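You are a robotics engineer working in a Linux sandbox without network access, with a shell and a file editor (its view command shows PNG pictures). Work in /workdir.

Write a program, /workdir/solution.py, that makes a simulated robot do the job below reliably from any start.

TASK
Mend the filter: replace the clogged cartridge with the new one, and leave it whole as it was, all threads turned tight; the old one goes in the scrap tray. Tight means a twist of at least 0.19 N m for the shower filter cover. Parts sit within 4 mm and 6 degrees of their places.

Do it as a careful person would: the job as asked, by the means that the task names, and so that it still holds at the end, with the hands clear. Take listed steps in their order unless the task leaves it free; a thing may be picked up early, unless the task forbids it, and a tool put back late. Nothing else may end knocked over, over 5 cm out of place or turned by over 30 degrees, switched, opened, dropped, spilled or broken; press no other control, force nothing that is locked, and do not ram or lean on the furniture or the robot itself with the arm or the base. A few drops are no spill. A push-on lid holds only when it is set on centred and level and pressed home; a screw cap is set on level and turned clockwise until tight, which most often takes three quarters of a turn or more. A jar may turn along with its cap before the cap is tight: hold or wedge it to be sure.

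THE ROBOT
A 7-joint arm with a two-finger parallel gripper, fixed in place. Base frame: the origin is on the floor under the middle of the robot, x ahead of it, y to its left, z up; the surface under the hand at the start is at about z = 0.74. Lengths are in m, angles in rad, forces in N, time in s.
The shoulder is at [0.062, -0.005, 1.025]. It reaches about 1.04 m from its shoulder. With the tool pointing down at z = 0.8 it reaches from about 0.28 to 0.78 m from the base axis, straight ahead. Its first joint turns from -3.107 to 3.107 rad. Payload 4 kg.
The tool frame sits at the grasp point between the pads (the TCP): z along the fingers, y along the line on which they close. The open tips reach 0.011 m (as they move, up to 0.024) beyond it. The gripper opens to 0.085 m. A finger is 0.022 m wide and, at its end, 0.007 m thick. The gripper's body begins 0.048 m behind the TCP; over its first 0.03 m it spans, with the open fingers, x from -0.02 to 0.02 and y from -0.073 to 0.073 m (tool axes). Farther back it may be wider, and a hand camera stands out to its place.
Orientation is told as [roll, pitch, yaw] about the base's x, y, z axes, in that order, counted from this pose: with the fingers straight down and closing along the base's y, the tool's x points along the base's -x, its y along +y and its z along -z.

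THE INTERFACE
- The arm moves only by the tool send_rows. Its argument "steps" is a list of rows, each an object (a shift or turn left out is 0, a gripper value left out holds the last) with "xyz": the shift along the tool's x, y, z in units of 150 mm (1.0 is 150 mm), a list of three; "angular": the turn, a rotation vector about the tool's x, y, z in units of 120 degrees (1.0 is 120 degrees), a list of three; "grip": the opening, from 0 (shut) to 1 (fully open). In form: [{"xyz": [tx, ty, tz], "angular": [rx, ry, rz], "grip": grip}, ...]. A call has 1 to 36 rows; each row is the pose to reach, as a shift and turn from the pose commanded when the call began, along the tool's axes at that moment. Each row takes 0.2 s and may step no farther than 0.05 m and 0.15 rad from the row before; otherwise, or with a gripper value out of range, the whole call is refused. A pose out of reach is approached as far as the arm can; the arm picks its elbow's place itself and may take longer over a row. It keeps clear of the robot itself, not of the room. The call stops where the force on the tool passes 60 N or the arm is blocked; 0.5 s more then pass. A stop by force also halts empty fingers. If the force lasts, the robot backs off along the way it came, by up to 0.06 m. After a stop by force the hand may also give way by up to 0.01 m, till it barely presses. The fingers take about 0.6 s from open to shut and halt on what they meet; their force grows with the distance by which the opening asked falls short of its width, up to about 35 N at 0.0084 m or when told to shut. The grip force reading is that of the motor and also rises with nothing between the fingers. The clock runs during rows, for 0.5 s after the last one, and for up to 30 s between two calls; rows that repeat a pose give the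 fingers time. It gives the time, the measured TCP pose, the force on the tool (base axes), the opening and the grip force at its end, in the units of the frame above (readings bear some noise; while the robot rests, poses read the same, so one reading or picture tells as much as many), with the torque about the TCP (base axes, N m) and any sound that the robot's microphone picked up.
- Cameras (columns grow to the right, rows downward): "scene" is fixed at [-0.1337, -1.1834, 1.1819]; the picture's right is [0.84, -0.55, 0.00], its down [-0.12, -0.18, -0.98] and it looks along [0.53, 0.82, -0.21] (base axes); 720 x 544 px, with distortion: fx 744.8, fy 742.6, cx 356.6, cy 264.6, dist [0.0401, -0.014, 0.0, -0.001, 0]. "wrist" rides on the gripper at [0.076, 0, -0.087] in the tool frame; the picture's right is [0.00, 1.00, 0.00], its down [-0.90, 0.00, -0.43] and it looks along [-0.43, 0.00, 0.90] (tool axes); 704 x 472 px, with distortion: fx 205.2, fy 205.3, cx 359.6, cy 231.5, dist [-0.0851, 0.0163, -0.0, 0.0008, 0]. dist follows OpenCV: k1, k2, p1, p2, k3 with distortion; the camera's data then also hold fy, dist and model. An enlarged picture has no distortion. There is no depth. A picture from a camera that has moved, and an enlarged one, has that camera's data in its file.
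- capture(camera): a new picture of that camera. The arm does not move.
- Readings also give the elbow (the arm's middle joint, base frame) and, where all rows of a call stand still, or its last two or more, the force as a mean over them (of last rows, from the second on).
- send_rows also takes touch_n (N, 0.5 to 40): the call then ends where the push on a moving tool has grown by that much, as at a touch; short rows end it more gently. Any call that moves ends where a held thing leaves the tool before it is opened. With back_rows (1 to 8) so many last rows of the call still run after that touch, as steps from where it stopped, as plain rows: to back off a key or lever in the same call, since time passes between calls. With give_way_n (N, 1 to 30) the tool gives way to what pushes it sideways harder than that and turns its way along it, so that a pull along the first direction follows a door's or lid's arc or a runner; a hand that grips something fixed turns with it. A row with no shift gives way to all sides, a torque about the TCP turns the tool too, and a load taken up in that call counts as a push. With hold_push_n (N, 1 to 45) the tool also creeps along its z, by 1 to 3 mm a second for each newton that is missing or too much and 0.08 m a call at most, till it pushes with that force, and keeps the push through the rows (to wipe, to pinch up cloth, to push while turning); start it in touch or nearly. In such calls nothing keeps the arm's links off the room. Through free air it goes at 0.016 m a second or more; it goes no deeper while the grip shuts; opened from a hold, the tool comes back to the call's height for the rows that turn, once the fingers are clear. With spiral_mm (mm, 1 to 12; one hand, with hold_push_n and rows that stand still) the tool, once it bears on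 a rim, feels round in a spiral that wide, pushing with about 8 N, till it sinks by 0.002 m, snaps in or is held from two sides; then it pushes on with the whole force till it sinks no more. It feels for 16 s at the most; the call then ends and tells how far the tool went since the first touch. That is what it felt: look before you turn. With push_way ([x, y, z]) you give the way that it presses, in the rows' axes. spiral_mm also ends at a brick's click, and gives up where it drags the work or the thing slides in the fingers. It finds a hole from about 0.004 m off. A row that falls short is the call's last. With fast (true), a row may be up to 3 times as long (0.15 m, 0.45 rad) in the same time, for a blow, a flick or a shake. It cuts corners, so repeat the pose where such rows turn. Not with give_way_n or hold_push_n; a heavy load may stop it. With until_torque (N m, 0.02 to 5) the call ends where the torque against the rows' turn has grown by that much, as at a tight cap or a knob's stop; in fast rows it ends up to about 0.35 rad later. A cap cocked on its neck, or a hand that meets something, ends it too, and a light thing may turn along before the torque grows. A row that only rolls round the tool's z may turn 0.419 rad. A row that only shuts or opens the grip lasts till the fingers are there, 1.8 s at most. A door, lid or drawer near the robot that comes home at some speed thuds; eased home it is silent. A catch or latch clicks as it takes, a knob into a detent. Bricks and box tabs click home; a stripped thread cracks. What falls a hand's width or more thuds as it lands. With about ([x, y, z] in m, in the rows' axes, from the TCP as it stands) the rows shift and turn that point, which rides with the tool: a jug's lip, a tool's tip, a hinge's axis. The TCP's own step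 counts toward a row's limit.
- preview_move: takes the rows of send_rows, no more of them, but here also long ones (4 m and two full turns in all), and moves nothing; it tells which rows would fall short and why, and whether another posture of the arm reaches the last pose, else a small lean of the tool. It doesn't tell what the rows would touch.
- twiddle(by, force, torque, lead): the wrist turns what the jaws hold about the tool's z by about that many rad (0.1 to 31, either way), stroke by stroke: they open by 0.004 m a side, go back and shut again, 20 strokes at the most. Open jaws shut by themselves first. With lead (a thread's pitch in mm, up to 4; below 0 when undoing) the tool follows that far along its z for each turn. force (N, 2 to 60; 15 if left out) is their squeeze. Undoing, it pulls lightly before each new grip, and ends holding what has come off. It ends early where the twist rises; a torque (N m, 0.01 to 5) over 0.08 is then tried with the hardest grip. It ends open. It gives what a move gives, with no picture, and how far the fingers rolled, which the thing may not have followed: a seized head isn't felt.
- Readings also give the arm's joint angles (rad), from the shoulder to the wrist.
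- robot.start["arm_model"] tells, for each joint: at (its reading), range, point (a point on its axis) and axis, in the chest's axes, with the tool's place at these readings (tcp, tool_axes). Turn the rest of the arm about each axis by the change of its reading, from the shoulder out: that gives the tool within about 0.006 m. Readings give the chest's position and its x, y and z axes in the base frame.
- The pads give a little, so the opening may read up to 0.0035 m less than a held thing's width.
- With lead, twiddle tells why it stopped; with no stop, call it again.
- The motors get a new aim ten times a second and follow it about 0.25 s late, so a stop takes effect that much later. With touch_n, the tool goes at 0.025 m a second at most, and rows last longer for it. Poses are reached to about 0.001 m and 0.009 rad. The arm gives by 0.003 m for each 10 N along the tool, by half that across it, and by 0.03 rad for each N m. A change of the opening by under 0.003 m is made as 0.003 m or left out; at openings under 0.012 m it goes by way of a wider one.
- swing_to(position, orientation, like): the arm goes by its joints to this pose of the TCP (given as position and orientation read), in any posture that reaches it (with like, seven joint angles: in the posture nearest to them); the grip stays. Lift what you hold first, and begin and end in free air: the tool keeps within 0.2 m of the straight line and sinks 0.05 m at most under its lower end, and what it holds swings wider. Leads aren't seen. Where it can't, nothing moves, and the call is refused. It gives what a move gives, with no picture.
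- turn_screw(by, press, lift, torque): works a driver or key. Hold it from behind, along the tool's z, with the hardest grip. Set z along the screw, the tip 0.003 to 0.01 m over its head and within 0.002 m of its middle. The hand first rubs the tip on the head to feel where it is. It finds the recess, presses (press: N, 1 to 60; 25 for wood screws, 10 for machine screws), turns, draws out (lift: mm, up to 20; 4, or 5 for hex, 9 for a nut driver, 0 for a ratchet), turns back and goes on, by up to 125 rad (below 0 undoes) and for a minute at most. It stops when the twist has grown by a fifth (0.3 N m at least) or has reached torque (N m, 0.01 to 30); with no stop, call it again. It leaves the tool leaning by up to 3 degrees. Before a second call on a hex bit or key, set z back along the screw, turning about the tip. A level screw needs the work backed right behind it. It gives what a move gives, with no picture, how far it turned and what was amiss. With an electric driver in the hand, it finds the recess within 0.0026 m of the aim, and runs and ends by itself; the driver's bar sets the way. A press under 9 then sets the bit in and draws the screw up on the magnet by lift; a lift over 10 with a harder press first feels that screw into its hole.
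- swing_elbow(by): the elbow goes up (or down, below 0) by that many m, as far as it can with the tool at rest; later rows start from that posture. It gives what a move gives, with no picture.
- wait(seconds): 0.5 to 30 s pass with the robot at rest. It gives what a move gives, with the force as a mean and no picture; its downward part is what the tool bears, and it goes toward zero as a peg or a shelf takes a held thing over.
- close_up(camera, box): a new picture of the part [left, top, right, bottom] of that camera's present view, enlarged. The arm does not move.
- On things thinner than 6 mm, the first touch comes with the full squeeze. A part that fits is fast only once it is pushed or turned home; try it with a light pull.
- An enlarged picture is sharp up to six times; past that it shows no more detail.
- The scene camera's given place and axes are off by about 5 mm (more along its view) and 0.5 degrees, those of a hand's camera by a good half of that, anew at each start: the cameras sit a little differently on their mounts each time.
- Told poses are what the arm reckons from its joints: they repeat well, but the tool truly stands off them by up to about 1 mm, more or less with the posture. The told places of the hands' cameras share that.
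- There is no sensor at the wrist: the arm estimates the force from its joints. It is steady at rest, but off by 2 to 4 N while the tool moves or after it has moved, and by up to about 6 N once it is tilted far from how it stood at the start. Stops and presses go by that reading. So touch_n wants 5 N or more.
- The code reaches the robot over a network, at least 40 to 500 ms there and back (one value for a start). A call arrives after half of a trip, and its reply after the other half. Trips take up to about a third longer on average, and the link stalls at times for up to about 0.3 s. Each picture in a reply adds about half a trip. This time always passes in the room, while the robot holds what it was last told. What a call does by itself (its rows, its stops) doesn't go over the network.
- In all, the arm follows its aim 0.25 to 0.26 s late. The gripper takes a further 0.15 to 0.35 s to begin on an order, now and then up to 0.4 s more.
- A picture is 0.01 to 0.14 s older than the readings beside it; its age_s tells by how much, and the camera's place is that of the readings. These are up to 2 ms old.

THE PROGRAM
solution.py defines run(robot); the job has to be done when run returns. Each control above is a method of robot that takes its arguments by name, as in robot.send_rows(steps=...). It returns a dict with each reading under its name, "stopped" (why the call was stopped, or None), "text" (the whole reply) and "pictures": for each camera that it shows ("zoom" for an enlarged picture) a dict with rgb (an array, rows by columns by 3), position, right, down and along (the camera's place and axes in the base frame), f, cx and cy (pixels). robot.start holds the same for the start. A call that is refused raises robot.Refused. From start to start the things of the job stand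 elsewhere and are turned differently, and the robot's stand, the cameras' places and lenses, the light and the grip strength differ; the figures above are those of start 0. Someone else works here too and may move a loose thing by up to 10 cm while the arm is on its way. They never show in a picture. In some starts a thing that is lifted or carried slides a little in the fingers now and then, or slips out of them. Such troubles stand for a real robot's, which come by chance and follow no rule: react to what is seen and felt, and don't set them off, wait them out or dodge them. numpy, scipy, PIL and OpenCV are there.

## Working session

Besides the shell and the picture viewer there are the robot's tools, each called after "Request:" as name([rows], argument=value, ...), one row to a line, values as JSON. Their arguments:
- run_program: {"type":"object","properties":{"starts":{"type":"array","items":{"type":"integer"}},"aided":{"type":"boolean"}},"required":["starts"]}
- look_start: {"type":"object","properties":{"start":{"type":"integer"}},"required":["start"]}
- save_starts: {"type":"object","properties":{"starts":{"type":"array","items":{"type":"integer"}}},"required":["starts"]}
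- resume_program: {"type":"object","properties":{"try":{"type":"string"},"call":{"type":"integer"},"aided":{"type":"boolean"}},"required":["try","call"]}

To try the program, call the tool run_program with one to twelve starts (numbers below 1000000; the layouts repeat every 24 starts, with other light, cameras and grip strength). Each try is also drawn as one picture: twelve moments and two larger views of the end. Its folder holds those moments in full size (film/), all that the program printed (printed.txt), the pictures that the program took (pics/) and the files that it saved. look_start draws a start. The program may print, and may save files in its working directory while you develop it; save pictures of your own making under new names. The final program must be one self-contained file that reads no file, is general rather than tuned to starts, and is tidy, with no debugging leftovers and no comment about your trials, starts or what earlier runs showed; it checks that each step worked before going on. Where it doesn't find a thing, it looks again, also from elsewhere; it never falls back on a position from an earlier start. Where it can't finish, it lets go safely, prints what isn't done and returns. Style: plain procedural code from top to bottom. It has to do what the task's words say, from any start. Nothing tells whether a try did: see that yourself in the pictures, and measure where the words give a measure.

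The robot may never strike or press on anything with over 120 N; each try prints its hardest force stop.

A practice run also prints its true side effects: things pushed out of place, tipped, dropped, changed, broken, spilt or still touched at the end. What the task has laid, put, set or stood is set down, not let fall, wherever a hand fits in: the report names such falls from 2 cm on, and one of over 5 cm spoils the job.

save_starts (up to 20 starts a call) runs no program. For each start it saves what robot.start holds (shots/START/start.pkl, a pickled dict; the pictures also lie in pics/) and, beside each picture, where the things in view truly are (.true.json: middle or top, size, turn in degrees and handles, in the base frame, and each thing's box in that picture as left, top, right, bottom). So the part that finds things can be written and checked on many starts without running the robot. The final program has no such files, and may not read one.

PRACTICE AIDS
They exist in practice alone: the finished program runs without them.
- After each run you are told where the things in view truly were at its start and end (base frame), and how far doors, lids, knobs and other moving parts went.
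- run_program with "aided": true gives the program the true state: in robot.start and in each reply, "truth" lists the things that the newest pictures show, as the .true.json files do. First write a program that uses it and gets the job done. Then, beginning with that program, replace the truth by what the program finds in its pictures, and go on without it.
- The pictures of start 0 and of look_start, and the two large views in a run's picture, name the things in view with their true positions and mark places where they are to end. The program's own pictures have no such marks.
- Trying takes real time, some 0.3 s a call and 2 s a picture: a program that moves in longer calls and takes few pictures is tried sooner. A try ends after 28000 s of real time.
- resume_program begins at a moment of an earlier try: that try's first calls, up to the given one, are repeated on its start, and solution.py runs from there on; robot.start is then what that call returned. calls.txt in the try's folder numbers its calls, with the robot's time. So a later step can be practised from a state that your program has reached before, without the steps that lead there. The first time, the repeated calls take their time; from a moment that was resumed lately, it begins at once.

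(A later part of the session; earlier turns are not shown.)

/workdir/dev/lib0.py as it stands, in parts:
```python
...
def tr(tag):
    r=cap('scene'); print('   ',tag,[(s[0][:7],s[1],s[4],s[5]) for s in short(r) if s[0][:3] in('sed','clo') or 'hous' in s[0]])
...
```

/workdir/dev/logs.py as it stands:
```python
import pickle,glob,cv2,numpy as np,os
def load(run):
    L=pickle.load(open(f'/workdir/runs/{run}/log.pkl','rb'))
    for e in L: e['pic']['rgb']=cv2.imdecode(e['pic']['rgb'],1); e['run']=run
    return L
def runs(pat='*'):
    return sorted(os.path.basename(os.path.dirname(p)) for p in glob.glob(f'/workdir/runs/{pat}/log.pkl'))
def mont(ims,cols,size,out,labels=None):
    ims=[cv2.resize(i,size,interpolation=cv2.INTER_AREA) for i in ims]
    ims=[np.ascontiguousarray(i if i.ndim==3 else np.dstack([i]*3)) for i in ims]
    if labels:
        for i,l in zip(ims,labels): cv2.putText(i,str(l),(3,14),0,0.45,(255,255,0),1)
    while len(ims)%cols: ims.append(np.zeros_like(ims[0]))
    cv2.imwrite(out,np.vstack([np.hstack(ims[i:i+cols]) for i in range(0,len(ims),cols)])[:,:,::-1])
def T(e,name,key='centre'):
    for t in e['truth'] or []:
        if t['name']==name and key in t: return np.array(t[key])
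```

Request:
run_program(starts=[0,1,2,3,4,5,8,10,12,14,16,18], aided=true)

```text
start 0: the program ran to its end; ended at 14 s after 11 calls; force stops 0; side effects: none; picture: runs/019_start0/film.png
truly, at the start (base frame, m): new cartridge middle [0.517, -0.099, 0.773], turned 66.0 degrees; shower filter cover middle [0.615, -0.05, 0.827], turned -90.0 degrees; scrap tray top [0.62, 0.27, 0.744], turned -90.0 degrees; scrap tray middle [0.62, 0.27, 0.755], turned -90.0 degrees
truly, at the end (base frame, m): new cartridge middle [0.517, -0.099, 0.773], turned 66.0 degrees; shower filter cover middle [0.615, -0.05, 0.827], turned -90.0 degrees; leaflet middle [0.738, -0.337, 0.873], turned -92.0 degrees; shower filter housing middle [0.615, -0.05, 0.772], turned -90.0 degrees
[-0.084, 0.307, -0.115, 1.286, 0.035, 1.552, 1.546] [-0.564, 0.833, -0.115, 0.386, 0.089, 1.927, 2.089] 13.8

start 1: the program ran to its end; ended at 22 s after 11 calls; force stops 0; side effects: none; picture: runs/019_start1/film.png
truly, at the start (base frame, m): new cartridge middle [0.5, 0.017, 0.773], turned -44.0 degrees; shower filter cover middle [0.615, 0.05, 0.827], turned -90.0 degrees; scrap tray top [0.62, 0.37, 0.744], turned -90.0 degrees; shower filter housing middle [0.615, 0.05, 0.772], turned -90.0 degrees; leaflet middle [0.772, -0.173, 0.873], turned -89.0 degrees
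truly, at the end (base frame, m): new cartridge middle [0.5, 0.017, 0.773], turned -44.0 degrees; shower filter cover middle [0.615, 0.05, 0.827], turned -90.0 degrees; scrap tray top [0.62, 0.37, 0.744], turned -90.0 degrees; leaflet middle [0.772, -0.173, 0.873], turned -89.0 degrees
[-0.099, 0.309, -0.143, 1.286, 0.044, 1.55, 1.534] [-0.559, 0.834, -0.103, 0.379, 0.082, 1.929, 2.089] 21.6

start 2: the program ran to its end; ended at 17 s after 11 calls; force stops 0; side effects: none; picture: runs/019_start2/film.png
truly, at the start (base frame, m): new cartridge middle [0.73, -0.298, 0.773], turned -86.0 degrees; shower filter cover middle [0.715, -0.1, 0.827], turned -90.0 degrees; scrap tray top [0.72, 0.22, 0.744], turned -90.0 degrees; shower filter housing middle [0.715, -0.1, 0.772], turned -90.0 degrees; scrap tray middle [0.72, 0.22, 0.755], turned -90.0 degrees
truly, at the end (base frame, m): new cartridge middle [0.73, -0.298, 0.773], turned -86.0 degrees; shower filter cover middle [0.715, -0.1, 0.827], turned -90.0 degrees; scrap tray top [0.72, 0.22, 0.744], turned -90.0 degrees; leaflet middle [0.875, -0.367, 0.873], turned -90.0 degrees; shower filter housing middle [0.715, -0.1, 0.772], turned -90.0 degrees
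[-0.093, 0.307, -0.134, 1.286, 0.044, 1.548, 1.538] [-0.565, 0.836, -0.129, 0.38, 0.103, 1.932, 2.087] 16.6

start 3: the program ran to its end; ended at 23 s after 11 calls; force stops 0; side effects: none; picture: runs/019_start3/film.png
truly, at the start (base frame, m): new cartridge middle [0.644, -0.258, 0.773], turned 30.0 degrees; shower filter cover middle [0.715, -0.05, 0.827], turned -90.0 degrees; scrap tray top [0.72, 0.27, 0.744], turned -90.0 degrees
truly, at the end (base frame, m): new cartridge middle [0.644, -0.258, 0.773], turned 30.0 degrees; shower filter cover middle [0.715, -0.05, 0.827], turned -90.0 degrees; leaflet middle [0.874, -0.336, 0.873], turned -89.0 degrees; shower filter housing middle [0.715, -0.05, 0.772], turned -90.0 degrees
[-0.117, 0.312, -0.168, 1.283, 0.052, 1.553, 1.527] [-0.564, 0.84, -0.119, 0.37, 0.089, 1.937, 2.086] 22.6

start 4: the program ran to its end; ended at 22 s after 11 calls; force stops 0; side effects: none; picture: runs/019_start4/film.png
truly, at the start (base frame, m): new cartridge middle [0.77, 0.113, 0.773], turned 159.0 degrees; shower filter cover middle [0.565, 0.0, 0.827], turned -90.0 degrees; scrap tray top [0.57, 0.32, 0.744], turned -90.0 degrees; leaflet middle [0.721, -0.275, 0.873], turned -90.0 degrees; shower filter housing middle [0.565, 0.0, 0.772], turned -90.0 degrees
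truly, at the end (base frame, m): new cartridge middle [0.77, 0.113, 0.773], turned 159.0 degrees; shower filter cover middle [0.565, 0.0, 0.827], turned -90.0 degrees; scrap tray top [0.57, 0.32, 0.744], turned -90.0 degrees; leaflet middle [0.721, -0.275, 0.873], turned -90.0 degrees
[-0.108, 0.311, -0.15, 1.285, 0.045, 1.552, 1.534] [-0.56, 0.834, -0.106, 0.375, 0.084, 1.934, 2.089] 21.3

start 5: the program ran to its end; ended at 21 s after 11 calls; force stops 0; side effects: none; picture: runs/019_start5/film.png
truly, at the start (base frame, m): new cartridge middle [0.591, -0.076, 0.773], turned -145.0 degrees; shower filter cover middle [0.615, 0.05, 0.827], turned -90.0 degrees; scrap tray top [0.62, 0.37, 0.744], turned -90.0 degrees; leaflet middle [0.765, -0.218, 0.873], turned -87.0 degrees; shower filter housing middle [0.615, 0.05, 0.772], turned -90.0 degrees
truly, at the end (base frame, m): new cartridge middle [0.591, -0.076, 0.773], turned -145.0 degrees; shower filter cover middle [0.615, 0.05, 0.827], turned -90.0 degrees; scrap tray top [0.62, 0.37, 0.744], turned -90.0 degrees; leaflet middle [0.765, -0.218, 0.873], turned -87.0 degrees
[-0.106, 0.309, -0.154, 1.286, 0.047, 1.55, 1.527] [-0.56, 0.843, -0.115, 0.367, 0.091, 1.936, 2.086] 21.3

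start 8: the program ran to its end; ended at 21 s after 11 calls; force stops 0; side effects: none; picture: runs/019_start8/film.png
truly, at the start (base frame, m): new cartridge middle [0.625, -0.056, 0.773], turned -122.0 degrees; shower filter cover middle [0.715, 0.05, 0.827], turned -90.0 degrees; scrap tray top [0.72, 0.37, 0.744], turned -90.0 degrees; leaflet middle [0.867, -0.211, 0.873], turned -90.0 degrees
truly, at the end (base frame, m): new cartridge middle [0.625, -0.056, 0.773], turned -122.0 degrees; shower filter cover middle [0.715, 0.05, 0.827], turned -90.0 degrees; scrap tray top [0.72, 0.37, 0.744], turned -90.0 degrees; leaflet middle [0.867, -0.211, 0.873], turned -90.0 degrees
[-0.11, 0.311, -0.155, 1.285, 0.047, 1.55, 1.527] [-0.559, 0.843, -0.115, 0.36, 0.094, 1.943, 2.089] 21.1

start 10: the program ran to its end; ended at 16 s after 11 calls; force stops 0; side effects: none; picture: runs/019_start10/film.png
truly, at the start (base frame, m): new cartridge middle [0.571, -0.103, 0.773], turned -73.0 degrees; shower filter cover middle [0.665, -0.1, 0.827], turned -90.0 degrees; shower filter housing middle [0.665, -0.1, 0.772], turned -90.0 degrees; scrap tray middle [0.67, 0.22, 0.755], turned -90.0 degrees
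truly, at the end (base frame, m): new cartridge middle [0.571, -0.103, 0.773], turned -73.0 degrees; shower filter cover middle [0.665, -0.1, 0.827], turned -90.0 degrees; leaflet middle [0.814, -0.374, 0.873], turned -88.0 degrees; shower filter housing middle [0.665, -0.1, 0.772], turned -90.0 degrees
[-0.066, 0.309, -0.094, 1.285, 0.031, 1.552, 1.546] [-0.564, 0.826, -0.101, 0.396, 0.073, 1.916, 2.091] 15.7

start 12: the program ran to its end; ended at 24 s after 11 calls; force stops 0; side effects: none; picture: runs/019_start12/film.png
truly, at the start (base frame, m): new cartridge middle [0.505, -0.02, 0.773], turned 129.0 degrees; shower filter cover middle [0.615, 0.0, 0.827], turned -90.0 degrees; scrap tray top [0.62, 0.32, 0.744], turned -90.0 degrees; shower filter housing middle [0.615, 0.0, 0.772], turned -90.0 degrees; leaflet middle [0.694, -0.282, 0.873], turned -85.0 degrees
truly, at the end (base frame, m): new cartridge middle [0.505, -0.02, 0.773], turned 129.0 degrees; shower filter cover middle [0.615, 0.0, 0.827], turned -90.0 degrees; scrap tray top [0.62, 0.32, 0.744], turned -90.0 degrees; leaflet middle [0.694, -0.282, 0.873], turned -85.0 degrees
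[-0.096, 0.309, -0.138, 1.285, 0.044, 1.55, 1.539] [-0.567, 0.838, -0.131, 0.375, 0.103, 1.934, 2.089] 23.5

start 14: the program ran to its end; ended at 21 s after 11 calls; force stops 0; side effects: none; picture: runs/019_start14/film.png
truly, at the start (base frame, m): new cartridge middle [0.653, -0.329, 0.773], turned -32.0 degrees; shower filter cover middle [0.715, -0.05, 0.827], turned -90.0 degrees; scrap tray top [0.72, 0.27, 0.744], turned -90.0 degrees
truly, at the end (base frame, m): new cartridge middle [0.653, -0.329, 0.773], turned -32.0 degrees; shower filter cover middle [0.715, -0.05, 0.827], turned -90.0 degrees; scrap tray top [0.72, 0.27, 0.744], turned -90.0 degrees; leaflet middle [0.878, -0.244, 0.873], turned -89.0 degrees; shower filter housing middle [0.715, -0.05, 0.772], turned -90.0 degrees
[-0.089, 0.311, -0.129, 1.285, 0.042, 1.552, 1.531] [-0.562, 0.84, -0.124, 0.37, 0.096, 1.934, 2.084] 20.6

start 16: the program ran to its end; ended at 13 s after 11 calls; force stops 0; side effects: none; picture: runs/019_start16/film.png
truly, at the start (base frame, m): new cartridge middle [0.51, -0.293, 0.773], turned -51.0 degrees; shower filter cover middle [0.565, -0.1, 0.827], turned -90.0 degrees; scrap tray top [0.57, 0.22, 0.744], turned -90.0 degrees; scrap tray middle [0.57, 0.22, 0.755], turned -90.0 degrees; shower filter housing middle [0.565, -0.1, 0.772], turned -90.0 degrees; short divider middle [0.555, 0.505, 0.765], turned -90.0 degrees
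truly, at the end (base frame, m): new cartridge middle [0.51, -0.293, 0.773], turned -51.0 degrees; shower filter cover middle [0.565, -0.1, 0.827], turned -90.0 degrees; scrap tray top [0.57, 0.22, 0.744], turned -90.0 degrees; leaflet middle [0.713, -0.373, 0.873], turned -87.0 degrees; shower filter housing middle [0.565, -0.1, 0.772], turned -90.0 degrees
[-0.112, 0.311, -0.157, 1.285, 0.047, 1.552, 1.529] [-0.559, 0.841, -0.115, 0.367, 0.091, 1.937, 2.084] 12.3

start 18: the program ran to its end; ended at 17 s after 11 calls; force stops 0; side effects: none; picture: runs/019_start18/film.png
truly, at the start (base frame, m): new cartridge middle [0.622, -0.151, 0.773], turned 61.0 degrees; shower filter cover middle [0.715, 0.0, 0.827], turned -90.0 degrees; scrap tray top [0.72, 0.32, 0.744], turned -90.0 degrees; shower filter housing middle [0.715, 0.0, 0.772], turned -90.0 degrees
truly, at the end (base frame, m): new cartridge middle [0.622, -0.151, 0.773], turned 61.0 degrees; shower filter cover middle [0.715, 0.0, 0.827], turned -90.0 degrees; scrap tray top [0.72, 0.32, 0.744], turned -90.0 degrees; leaflet middle [0.831, -0.278, 0.873], turned -83.0 degrees
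[-0.087, 0.311, -0.119, 1.285, 0.033, 1.552, 1.543] [-0.559, 0.834, -0.115, 0.375, 0.093, 1.932, 2.084] 16.7
```

```bash
cd /workdir && python3 - <<'E'
import sys; sys.path.insert(0,'/workdir/dev')
from logs import *
ims=[];lab=[];sv=[];sl=[]
for r in runs('019*'):
    for e in load(r):
        if e['tag'].startswith('side'):
            if r[9:] in('2','4','8','14'): ims.append(e['pic']['rgb']); lab.append(r+str(np.round(e['pic']['position'],2)))
        else: sv.append(e['pic']['rgb']); sl.append(r)
mont(ims,4,(480,370),'/tmp/m.png',lab)
mont(sv[:32],4,(400,268),'/tmp/m2.png',sl)
E
```

```text
(no output)
```

View /tmp/m.png

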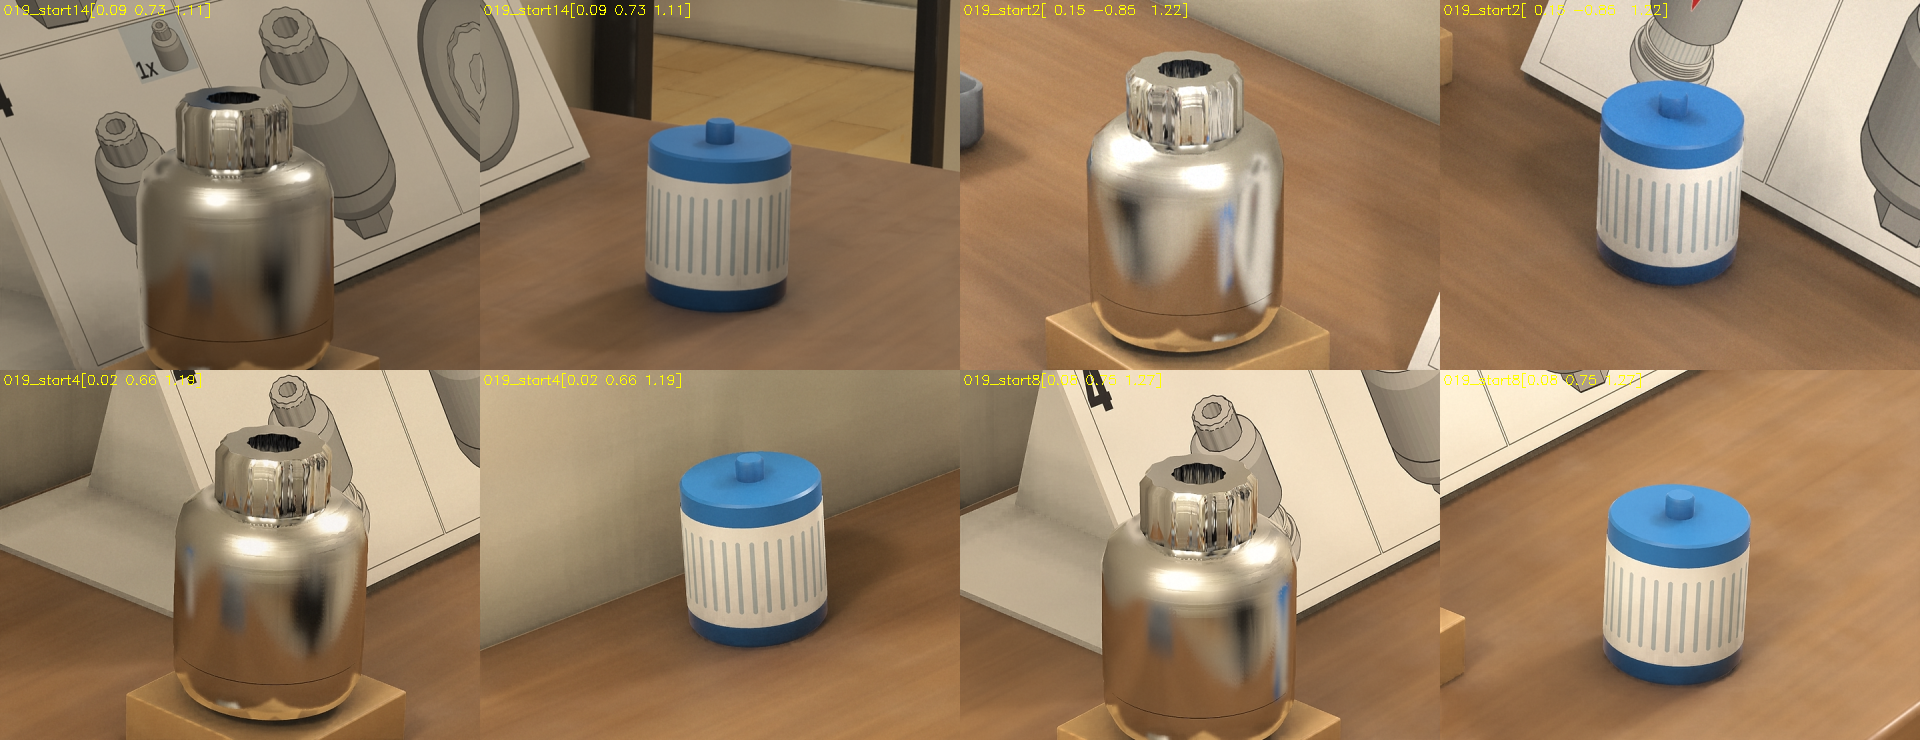

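View /tmp/m2.png

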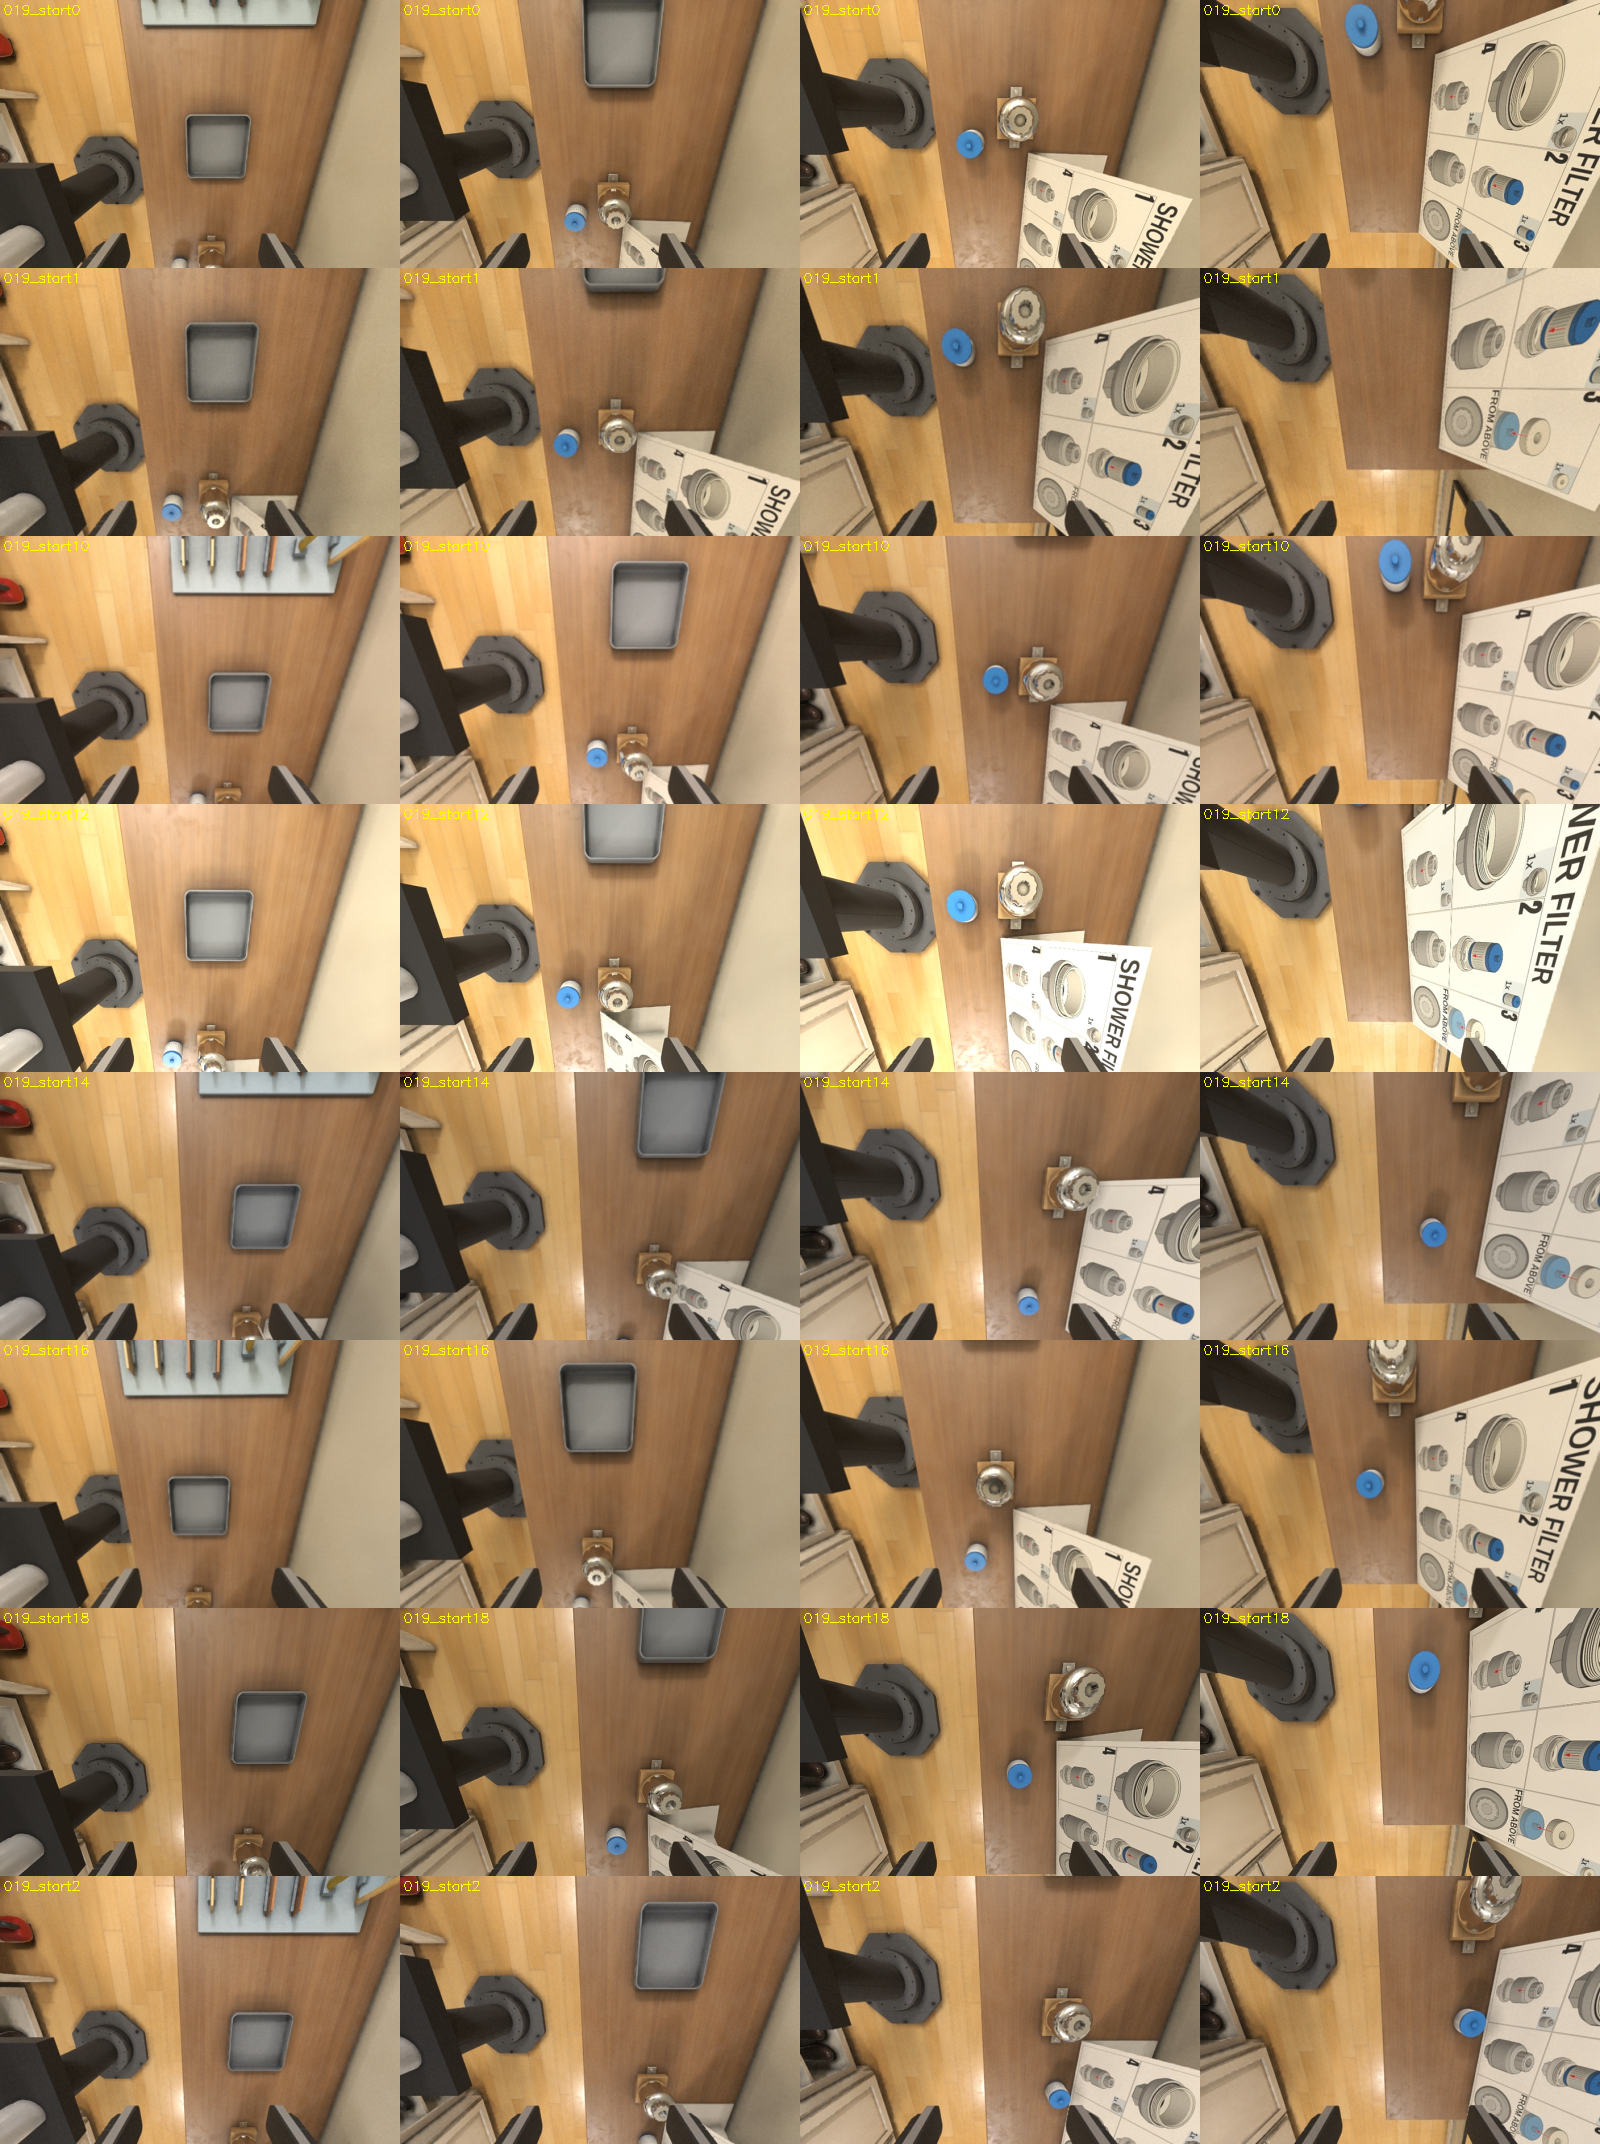

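```bash
cd /workdir && cat > dev/vis.py <<'E'
import math, cv2, numpy as np
from scipy.optimize import least_squares
from scipy.spatial.transform import Rotation
UP = np.array([0.0, 0.0, 1.0])
BENCH = 0.74
# rims: radius, height, facing, wall, rounding
COVER = dict(name="cover", radius=0.037, height=0.083,
    rims=[(0.0212, 0.0, 1, 1, 0), (0.0105, 0.0, 1, 0, 0), (0.022, -0.035, 0, 0, 0.015), (0.037, -0.083, -1, 1, 0)],
    walls=[(0.0215, 0.0, -0.018), (0.037, -0.035, -0.083)])
NEW = dict(name="new cartridge", radius=0.027, height=0.059,
    rims=[(0.0268, 0.0, 1, 1, 0), (0.0268, -0.008, 0, 1, 0), (0.0268, -0.051, 0, 1, 0), (0.0268, -0.059, -1, 1, 0)],
    walls=[(0.0268, 0.0, -0.059)])
PAD = dict(name="pad", radius=0.0235, height=0.01,
    rims=[(0.0235, 0.0, 1, 1, 0), (0.0235, -0.01, -1, 1, 0), (0.006, 0.0, 1, 0, 0)], walls=[])
HOUSING = dict(name="housing", radius=0.037, height=0.05,
    rims=[(0.033, 0.0, 1, 0, 0), (0.029, 0.0, 1, 0, 0)], walls=[])

def make_view(picture, mount=np.zeros(6)):
    axes = np.array([picture["right"], picture["down"], picture["along"]])
    light = np.log(picture["rgb"].astype(np.float32) + 12)
    return dict(told_eye=np.array(picture["position"]), told_axes=axes, f=picture["f"], centre=np.array([picture["cx"], picture["cy"]]),
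                light=light, edges={})

MOUNT = np.zeros(6)
def camera(view, mount=None):
    mount = MOUNT if mount is None else mount
    return view["told_eye"] + mount[:3] @ view["told_axes"], Rotation.from_rotvec(mount[3:]).as_matrix() @ view["told_axes"]

def pixels(view, rays):
    return rays[..., :2] / np.maximum(rays[..., 2:], 1e-3) * view["f"] + view["centre"]

def project(view, points, mount=None):
    eye, axes = camera(view, mount)
    return pixels(view, (points - eye) @ axes.T)

def sample(image, where):
    where = where.astype(np.float32)
    return cv2.remap(image, where[..., 0], where[..., 1], cv2.INTER_LINEAR, borderMode=cv2.BORDER_CONSTANT)

def edge_field(view, blur):
    """Edge strength (0 to 1) and doubled edge direction, at a blur given in pixels."""
    blur = max(1.0, 2 ** (round(2 * math.log2(blur)) / 2))
    if blur not in view["edges"]:
        smooth = cv2.GaussianBlur(view["light"], (0, 0), blur)
        gx, gy = (cv2.Sobel(smooth, -1, *way, scale=blur / 8) for way in ((1, 0), (0, 1)))
        field = np.dstack([(gx * gx - gy * gy).mean(2), (2 * gx * gy).mean(2)])
        peak = cv2.dilate(np.hypot(field[..., 0], field[..., 1]), np.ones((2 * round(1.5 * blur) + 1,) * 2, np.uint8))
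        view["edges"][blur] = field / (peak + 0.03 ** 2)[..., None]
    return view["edges"][blur]

def outline(part, view, tops, axes, spacing):
    eye, cam = camera(view)
    to_eye = eye - tops
    eye_h = (to_eye * axes).sum(1, keepdims=True)
    front = to_eye - eye_h * axes + 1e-7
    eye_r = np.linalg.norm(front, axis=1, keepdims=True)
    front /= eye_r
    frame = np.stack([front, np.cross(axes, front), axes], 1) @ cam.T
    rays, tangents, seen = [], [], []
    for radius, height, facing, wall, rounding in part["rims"]:
        count = 4 * math.ceil(np.pi / 2 * (radius + rounding) / spacing)
        angle = (np.arange(count) + 0.5) * 2 * np.pi / count
        out, up = eye_r * np.cos(angle) - radius, eye_h - height
        slope = np.arctan2(up, out) - np.arccos(rounding / np.hypot(out, up)) if rounding else 0 * out
        r, h = radius + rounding * np.cos(slope), height + rounding * np.sin(slope)
        rays.append(np.stack([r * np.cos(angle) - eye_r, r * np.sin(angle), h - eye_h], 2))
        tangents.append(np.stack([-np.sin(angle), np.cos(angle), 0 * angle], 1))
        seen.append((slope > 0) & (slope < 1.2) if rounding else (facing * up > 0) | (wall * out > 0))
    for radius, high, low in part["walls"]:
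        h = np.arange(low + spacing / 2, high, spacing)
        cos = np.minimum(radius / eye_r, 1)
        for side in (-1, 1):
            rays.append(np.stack(np.broadcast_arrays(radius * cos - eye_r, side * radius * np.sqrt(1 - cos ** 2), h - eye_h), 2))
            tangents.append(np.tile(UP, (len(h), 1)))
            seen.append(np.broadcast_to(eye_r > np.maximum(1.5 * radius, 0.3 * np.abs(eye_h)), (len(tops), len(h))))
    rays = np.concatenate(rays, 1)
    normals = np.cross(np.concatenate(tangents), rays) @ frame
    return pixels(view, rays @ frame), normals[..., 0] + 1j * normals[..., 1], np.concatenate(seen, 1)

def match(part, views, tops, axes, blur):
    tops, axes = np.broadcast_arrays(np.atleast_2d(tops), np.atleast_2d(axes))
    if len(tops) > 2000:
        return np.concatenate([match(part, views, tops[i:i + 2000], axes[i:i + 2000], blur) for i in range(0, len(tops), 2000)])
    total, count = 0, 0
    for view in views:
        where, normal, seen = outline(part, view, tops, axes, max(0.0015, 2.5 * blur))
        height, width = view["light"].shape[:2]
        inside = seen & (where > 0).all(2) & (where < (width, height)).all(2)
        eye, cam = camera(view)
        field = sample(edge_field(view, blur * view["f"] / max(0.3*np.linalg.norm(tops.mean(0) - eye),(tops.mean(0) - eye) @ cam[2])), where)
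        way = normal / (np.conj(normal) + 1e-15)
        total = total + ((field[..., 0] * way.real + field[..., 1] * way.imag) * inside).sum(1) / seen.sum(1)
        count = count + inside.sum(1) / seen.sum(1)
    return total / np.maximum(count, min(len(views), 1.5))
E
cat > /tmp/t1.py <<'E'
import sys,time; sys.path.insert(0,'/workdir/dev')
from logs import *; from vis import *
X,Y=np.meshgrid(np.arange(0.38,0.9,0.004),np.arange(-0.45,0.45,0.004)); ims=[]
for r in runs('019*'):
    L=[e for e in load(r) if e['tag']=='survey']; V=[make_view(e['pic']) for e in L]
    out=r
    for part,nm,z in((COVER,'shower filter cover',0.869),(NEW,'new cartridge',0.799)):
        t=time.time(); tr=[T(e,nm) for e in L if T(e,nm) is not None][0]
        P=np.stack([X,Y,0*X+z],2).reshape(-1,3); s=match(part,V,P,UP,0.002); d=np.linalg.norm(P[:,:2]-tr[:2],axis=1)
        out+=f' | {s[d<0.02].max():.2f} err {d[d<0.02][s[d<0.02].argmax()]*1000:.0f} other {s[d>0.02].max():.2f} {np.round(P[d>0.02][s[d>0.02].argmax()][:2]-tr[:2],2)} {time.time()-t:.1f}s'
    print(out)
E
python3 /tmp/t1.py
```

```text
019_start0 | 0.30 err 3 other 0.17 [ 0.07 -0.28] 3.1s | 0.52 err 5 other 0.23 [ 0.14 -0.35] 2.7s
019_start1 | 0.35 err 1 other 0.21 [ 0.09 -0.36] 3.1s | 0.66 err 1 other 0.23 [ 0.2  -0.32] 2.8s
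019_start10 | 0.31 err 6 other 0.16 [-0.08  0.02] 3.2s | 0.61 err 5 other 0.23 [0.   0.02] 2.7s
019_start12 | 0.40 err 4 other 0.19 [ 0.03 -0.39] 2.9s | 0.50 err 5 other 0.28 [ 0.13 -0.39] 2.6s
019_start14 | 0.28 err 4 other 0.22 [ 0.11 -0.19] 3.3s | 0.62 err 4 other 0.24 [0.02 0.56] 3.0s
019_start16 | 0.32 err 9 other 0.19 [-0.04 -0.18] 3.3s | 0.55 err 9 other 0.26 [0.01 0.02] 2.7s
019_start18 | 0.31 err 5 other 0.21 [ 0.07 -0.41] 3.1s | 0.54 err 2 other 0.18 [ 0.17 -0.28] 2.7s
019_start2 | 0.31 err 2 other 0.13 [-0.34 -0.09] 2.9s | 0.46 err 4 other 0.20 [0.07 0.12] 2.7s
019_start3 | 0.30 err 1 other 0.22 [-0.08 -0.2 ] 2.8s | 0.64 err 0 other 0.22 [0.03 0.47] 2.5s
019_start4 | 0.30 err 2 other 0.23 [ 0.09 -0.41] 2.9s | 0.54 err 2 other 0.25 [-0.11 -0.52] 2.6s
019_start5 | 0.32 err 5 other 0.21 [ 0.09 -0.4 ] 3.0s | 0.55 err 4 other 0.26 [ 0.11 -0.26] 2.5s
019_start8 | 0.29 err 8 other 0.22 [ 0.09 -0.27] 2.9s | 0.62 err 6 other 0.23 [ 0.18 -0.3 ] 2.5s
```

```bash
cd /workdir && cat >> dev/vis.py <<'E'

LEVEL = np.array([[1.0, 0, 0, 0, 0, 0], [0, 1.0, 0, 0, 0, 0]])
def square(centre, half, step):
    offsets = np.arange(-round(half / step), round(half / step) + 1) * step
    return centre + np.array([(x, y, 0) for x in offsets for y in offsets])

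def refine(part, views, top, axis, freedoms, step=0.002):
    import itertools
    moves = np.array(list(itertools.product((0, -1, 1), repeat=len(freedoms)))) @ freedoms
    for _ in range(60):
        axes = Rotation.from_rotvec(moves[:, 3:] * step / 0.025).apply(axis)
        tops = top + moves[:, :3] * step
        scores = match(part, views, tops, axes, max(step * 0.75, part.get("blur", 0.0004)))
        best = scores.argmax()
        top, axis = tops[best], axes[best]
        if best == 0:
            step /= 2
            if step < 0.0001:
                break
    return top, axis, scores[best]

def locate(part, views, guess, half=0.016):
    tops = square(guess, half, 0.002)
    return refine(part, views, tops[match(part, views, tops, UP, 0.0015).argmax()], UP, LEVEL, 0.001)

def calibrate(part, views, top):
    for half in (0.016, 0.006):
        marks = [project(view, locate(part, [view], top, half)[0]) for view in views]
        def misfit(x):
            point = np.array([x[6], x[7], top[2]])
            errors = [(project(view, point, x[:6]) - mark) / view["f"] * np.linalg.norm(point - view["told_eye"]) / 0.0003
                      for view, mark in zip(views, marks)]
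            return np.concatenate(errors + [x[:3] / 0.004, x[3:6] / 0.007])
        fit = least_squares(misfit, np.r_[MOUNT, top[:2]], loss="soft_l1", x_scale=0.001)
        MOUNT[:] = fit.x[:6]
        top = np.r_[fit.x[6:], top[2]]
    return top, fit.fun[:-6] * 0.3

def draw(part, view, top, axis, rgb):
    im = rgb.copy()
    w, n, s = outline(part, view, np.atleast_2d(top), np.atleast_2d(axis), 0.002)
    for p in w[0][s[0]]: cv2.circle(im, (int(p[0]*16), int(p[1]*16)), 24, (0, 255, 0), -1, cv2.LINE_AA, 4)
    return im
E
cat > /tmp/t2.py <<'E'
import sys,time; sys.path.insert(0,'/workdir/dev')
from logs import *; from vis import *
np.set_printoptions(precision=1,suppress=True,linewidth=200)
ims=[]
for r in runs('01[78]*'):
    L=load(r); MOUNT[:]=0
    C=[e for e in L if e['tag']=='cover']; tr=T(C[0],'shower filter cover'); t=time.time()
    V=[make_view(e['pic']) for e in C]
    top,res=calibrate(COVER,V,np.r_[tr[:2]+[0.005,-0.004],0.869])
    print(r,'err',(top-tr)[:2]*1000,'mount',MOUNT[:3]*1000,np.degrees(MOUNT[3:]),'res',res,'%.1fs'%(time.time()-t))
    if r[9:] in ('3','5'): ims+=[draw(COVER,v,top,UP,e['pic']['rgb']) for v,e in zip(V,C)]
    o=''
    for e in L:
        k={'top pad':(PAD,'sediment pad'),'pre sediment pad':(PAD,'sediment pad'),'top old':(NEW,'clogged cartridge'),'pre clogged cartridge':(NEW,'clogged cartridge'),'top housing':(HOUSING,'shower filter housing'),'pre housing':(HOUSING,'shower filter housing'),'top new':(NEW,'new cartridge'),'pre new cartridge':(NEW,'new cartridge'),'pre newin':(NEW,'new cartridge'),'pre shower filter cover':(COVER,'shower filter cover')}.get(e['tag'])
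        if not k or T(e,k[1]) is None: continue
        tr=T(e,k[1]); z=T(e,k[1],'foot_top_z')[1]-(0.008 if k[0] is NEW else 0); v=make_view(e['pic'])
        p,a,s=locate(k[0],[v],np.r_[tr[:2]+[0.005,-0.004],z]); o+=f" {e['tag'][:7]}{(p-tr)[:2]*1000}{s:.2f}"
        if r[9:] in ('3',): ims.append(draw(k[0],v,p,UP,e['pic']['rgb']))
    print('    ',o)
mont(ims[:20],4,(480,322),'/tmp/m.png')
E
python3 /tmp/t2.py
```

```text
017_start1 err [0.5 1.5] mount [0.3 0.2 1.4] [-0.2  0.2 -0.6] res [ 0.4  0.3  0.   0.9  0.  -0.  -0.1 -0.2 -0.3 -0.5] 0.5s
     
018_start10 err [-0.3 -0.3] mount [-1.6  1.6  6.7] [-0.2 -0.2  0.1] res [-0.8  0.3 -0.1 -0.4  0.1  2.1  0.3 -0.3  0.1 -0.1] 0.5s
      top pad[ 0.2 -1. ]0.92 pre sed[0.1 0.6]0.70 top old[ 0.9 -0.5]0.54 pre clo[-0.1  2.9]0.31 top hou[1.8 0.1]0.32 pre hou[0.3 2.3]0.39 top new[0.8 0. ]0.79 pre new[-0.1  0.9]0.60 pre new[0.9 0.6]0.43 pre sed[0.5 1.4]0.77 pre sho[-2.  -0.5]0.18
018_start18 err [ 1.2 -1.5] mount [-0.6  0.6  9.5] [-0.1  0.1  0.3] res [ 0.   0.7  0.2 -0.7  0.1  0.3 -0.1 -0.1 -0.2 -0.1] 0.6s
      top pad[ 1.2 -2.3]0.78 pre sed[ 1.5 -0.4]0.49 top old[ 1.8 -3. ]0.54 pre clo[1.5 1.8]0.31
018_start2 err [-0.3 -1. ] mount [-0.7  1.4  1.2] [-0.1  0.1  0.2] res [-0.7  0.9  0.6 -0.2 -0.1  0.8  0.  -0.2  0.  -0.4] 0.5s
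      top pad[ 0.1 -1.5]0.91 pre sed[0.5 0.1]0.70 top old[ 1.  -2.5]0.57 pre clo[0.1 1.3]0.30 top hou[ 0.3 -1.4]0.38 pre hou[0.2 1. ]0.40 top new[-1.  -0.8]0.64 pre new[-0.1 -0.4]0.56
018_start3 err [ 0.9 -0.5] mount [-0.2 -0.4  3. ] [-0.1  0.   0.1] res [-2.4  0.1  0.   1.1 -0.1 -0.   0.1 -0.1  0.8 -0.9] 0.5s
      top pad[ 1.5 -0.4]0.89 pre sed[1.4 0.8]0.79 top old[ 2.  -0.5]0.57 pre clo[0.9 2.5]0.28 top hou[ 1.8 -0.1]0.36 pre hou[1.1 1.6]0.38 top new[ 1.9 -0.4]0.86 pre new[2.1 0.6]0.62 pre new[1.4 0.1]0.51 pre sed[2.1 0.1]0.82 pre sho[-0.5 -1.8]0.20
018_start4 err [-0.6  0. ] mount [-1.2 -0.2  1.4] [ 0.2 -0.2  0.2] res [-0.6 -0.2  0.1  3.4 -0.9 -0.2  0.2  0.2  1.4 -0.1] 0.5s
      top pad[-1.2  0.2]0.89 pre sed[-1.1  2. ]0.74 top old[-0.2  0.1]0.54 pre clo[-1.1  3.3]0.33 top hou[1.  0.4]0.29 pre hou[-0.6  2.1]0.37 top new[-0.6 -0.5]0.62 pre new[-0.6  1.3]0.57 pre new[-11. -20.]0.00 pre sed[-0.6  1.6]0.72
018_start5 err [1.6 0.9] mount [ 1.2 -2.6  4.4] [-0.2 -0.3  0.1] res [-0.3  0.2 -0.6  0.2  0.  -0.   0.2 -0.1  1.1 -0.3] 0.5s
      top pad[1.1 0. ]0.62 pre sed[1.8 0.8]0.77 top old[ 1.5 -0.1]0.83 pre clo[1.1 2.5]0.26 top hou[1.7 0.3]0.41 pre hou[1.9 1.6]0.35 top new[1.1 0.1]0.93 pre new[1.4 0.5]0.73 pre new[2.  1.1]0.54 pre sed[2.  0.8]0.80 pre sho[-0.9  0.8]0.19
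018_start6 err [ 0.2 -0.7] mount [ 1.6  1.8 -0.2] [-0.1 -0.3  0.4] res [-0.9  0.1  0.1  0.5 -0.2  0.   0.2 -0.1  0.3 -0.7] 0.5s
      top pad[ 0.  -0.5]0.67 pre sed[0.6 0.1]0.74 top old[ 0.4 -1.1]0.75 pre clo[0.4 1.9]0.26 top hou[ 0.6 -0.9]0.44 pre hou[0.9 0.1]0.40 top new[ 0.4 -1. ]0.94 pre new[ 1.1 -0.3]0.73
018_start7 err [0.4 0.4] mount [ 1.5 -1.2  0.8] [-0.  0.  0.] res [ 0.7  0.2  0.1 -0.2  0.1  0.1 -0.2 -0.  -1.8 -0. ] 0.5s
      top pad[0.5 0.5]0.44 pre sed[0.6 0.6]0.52
```

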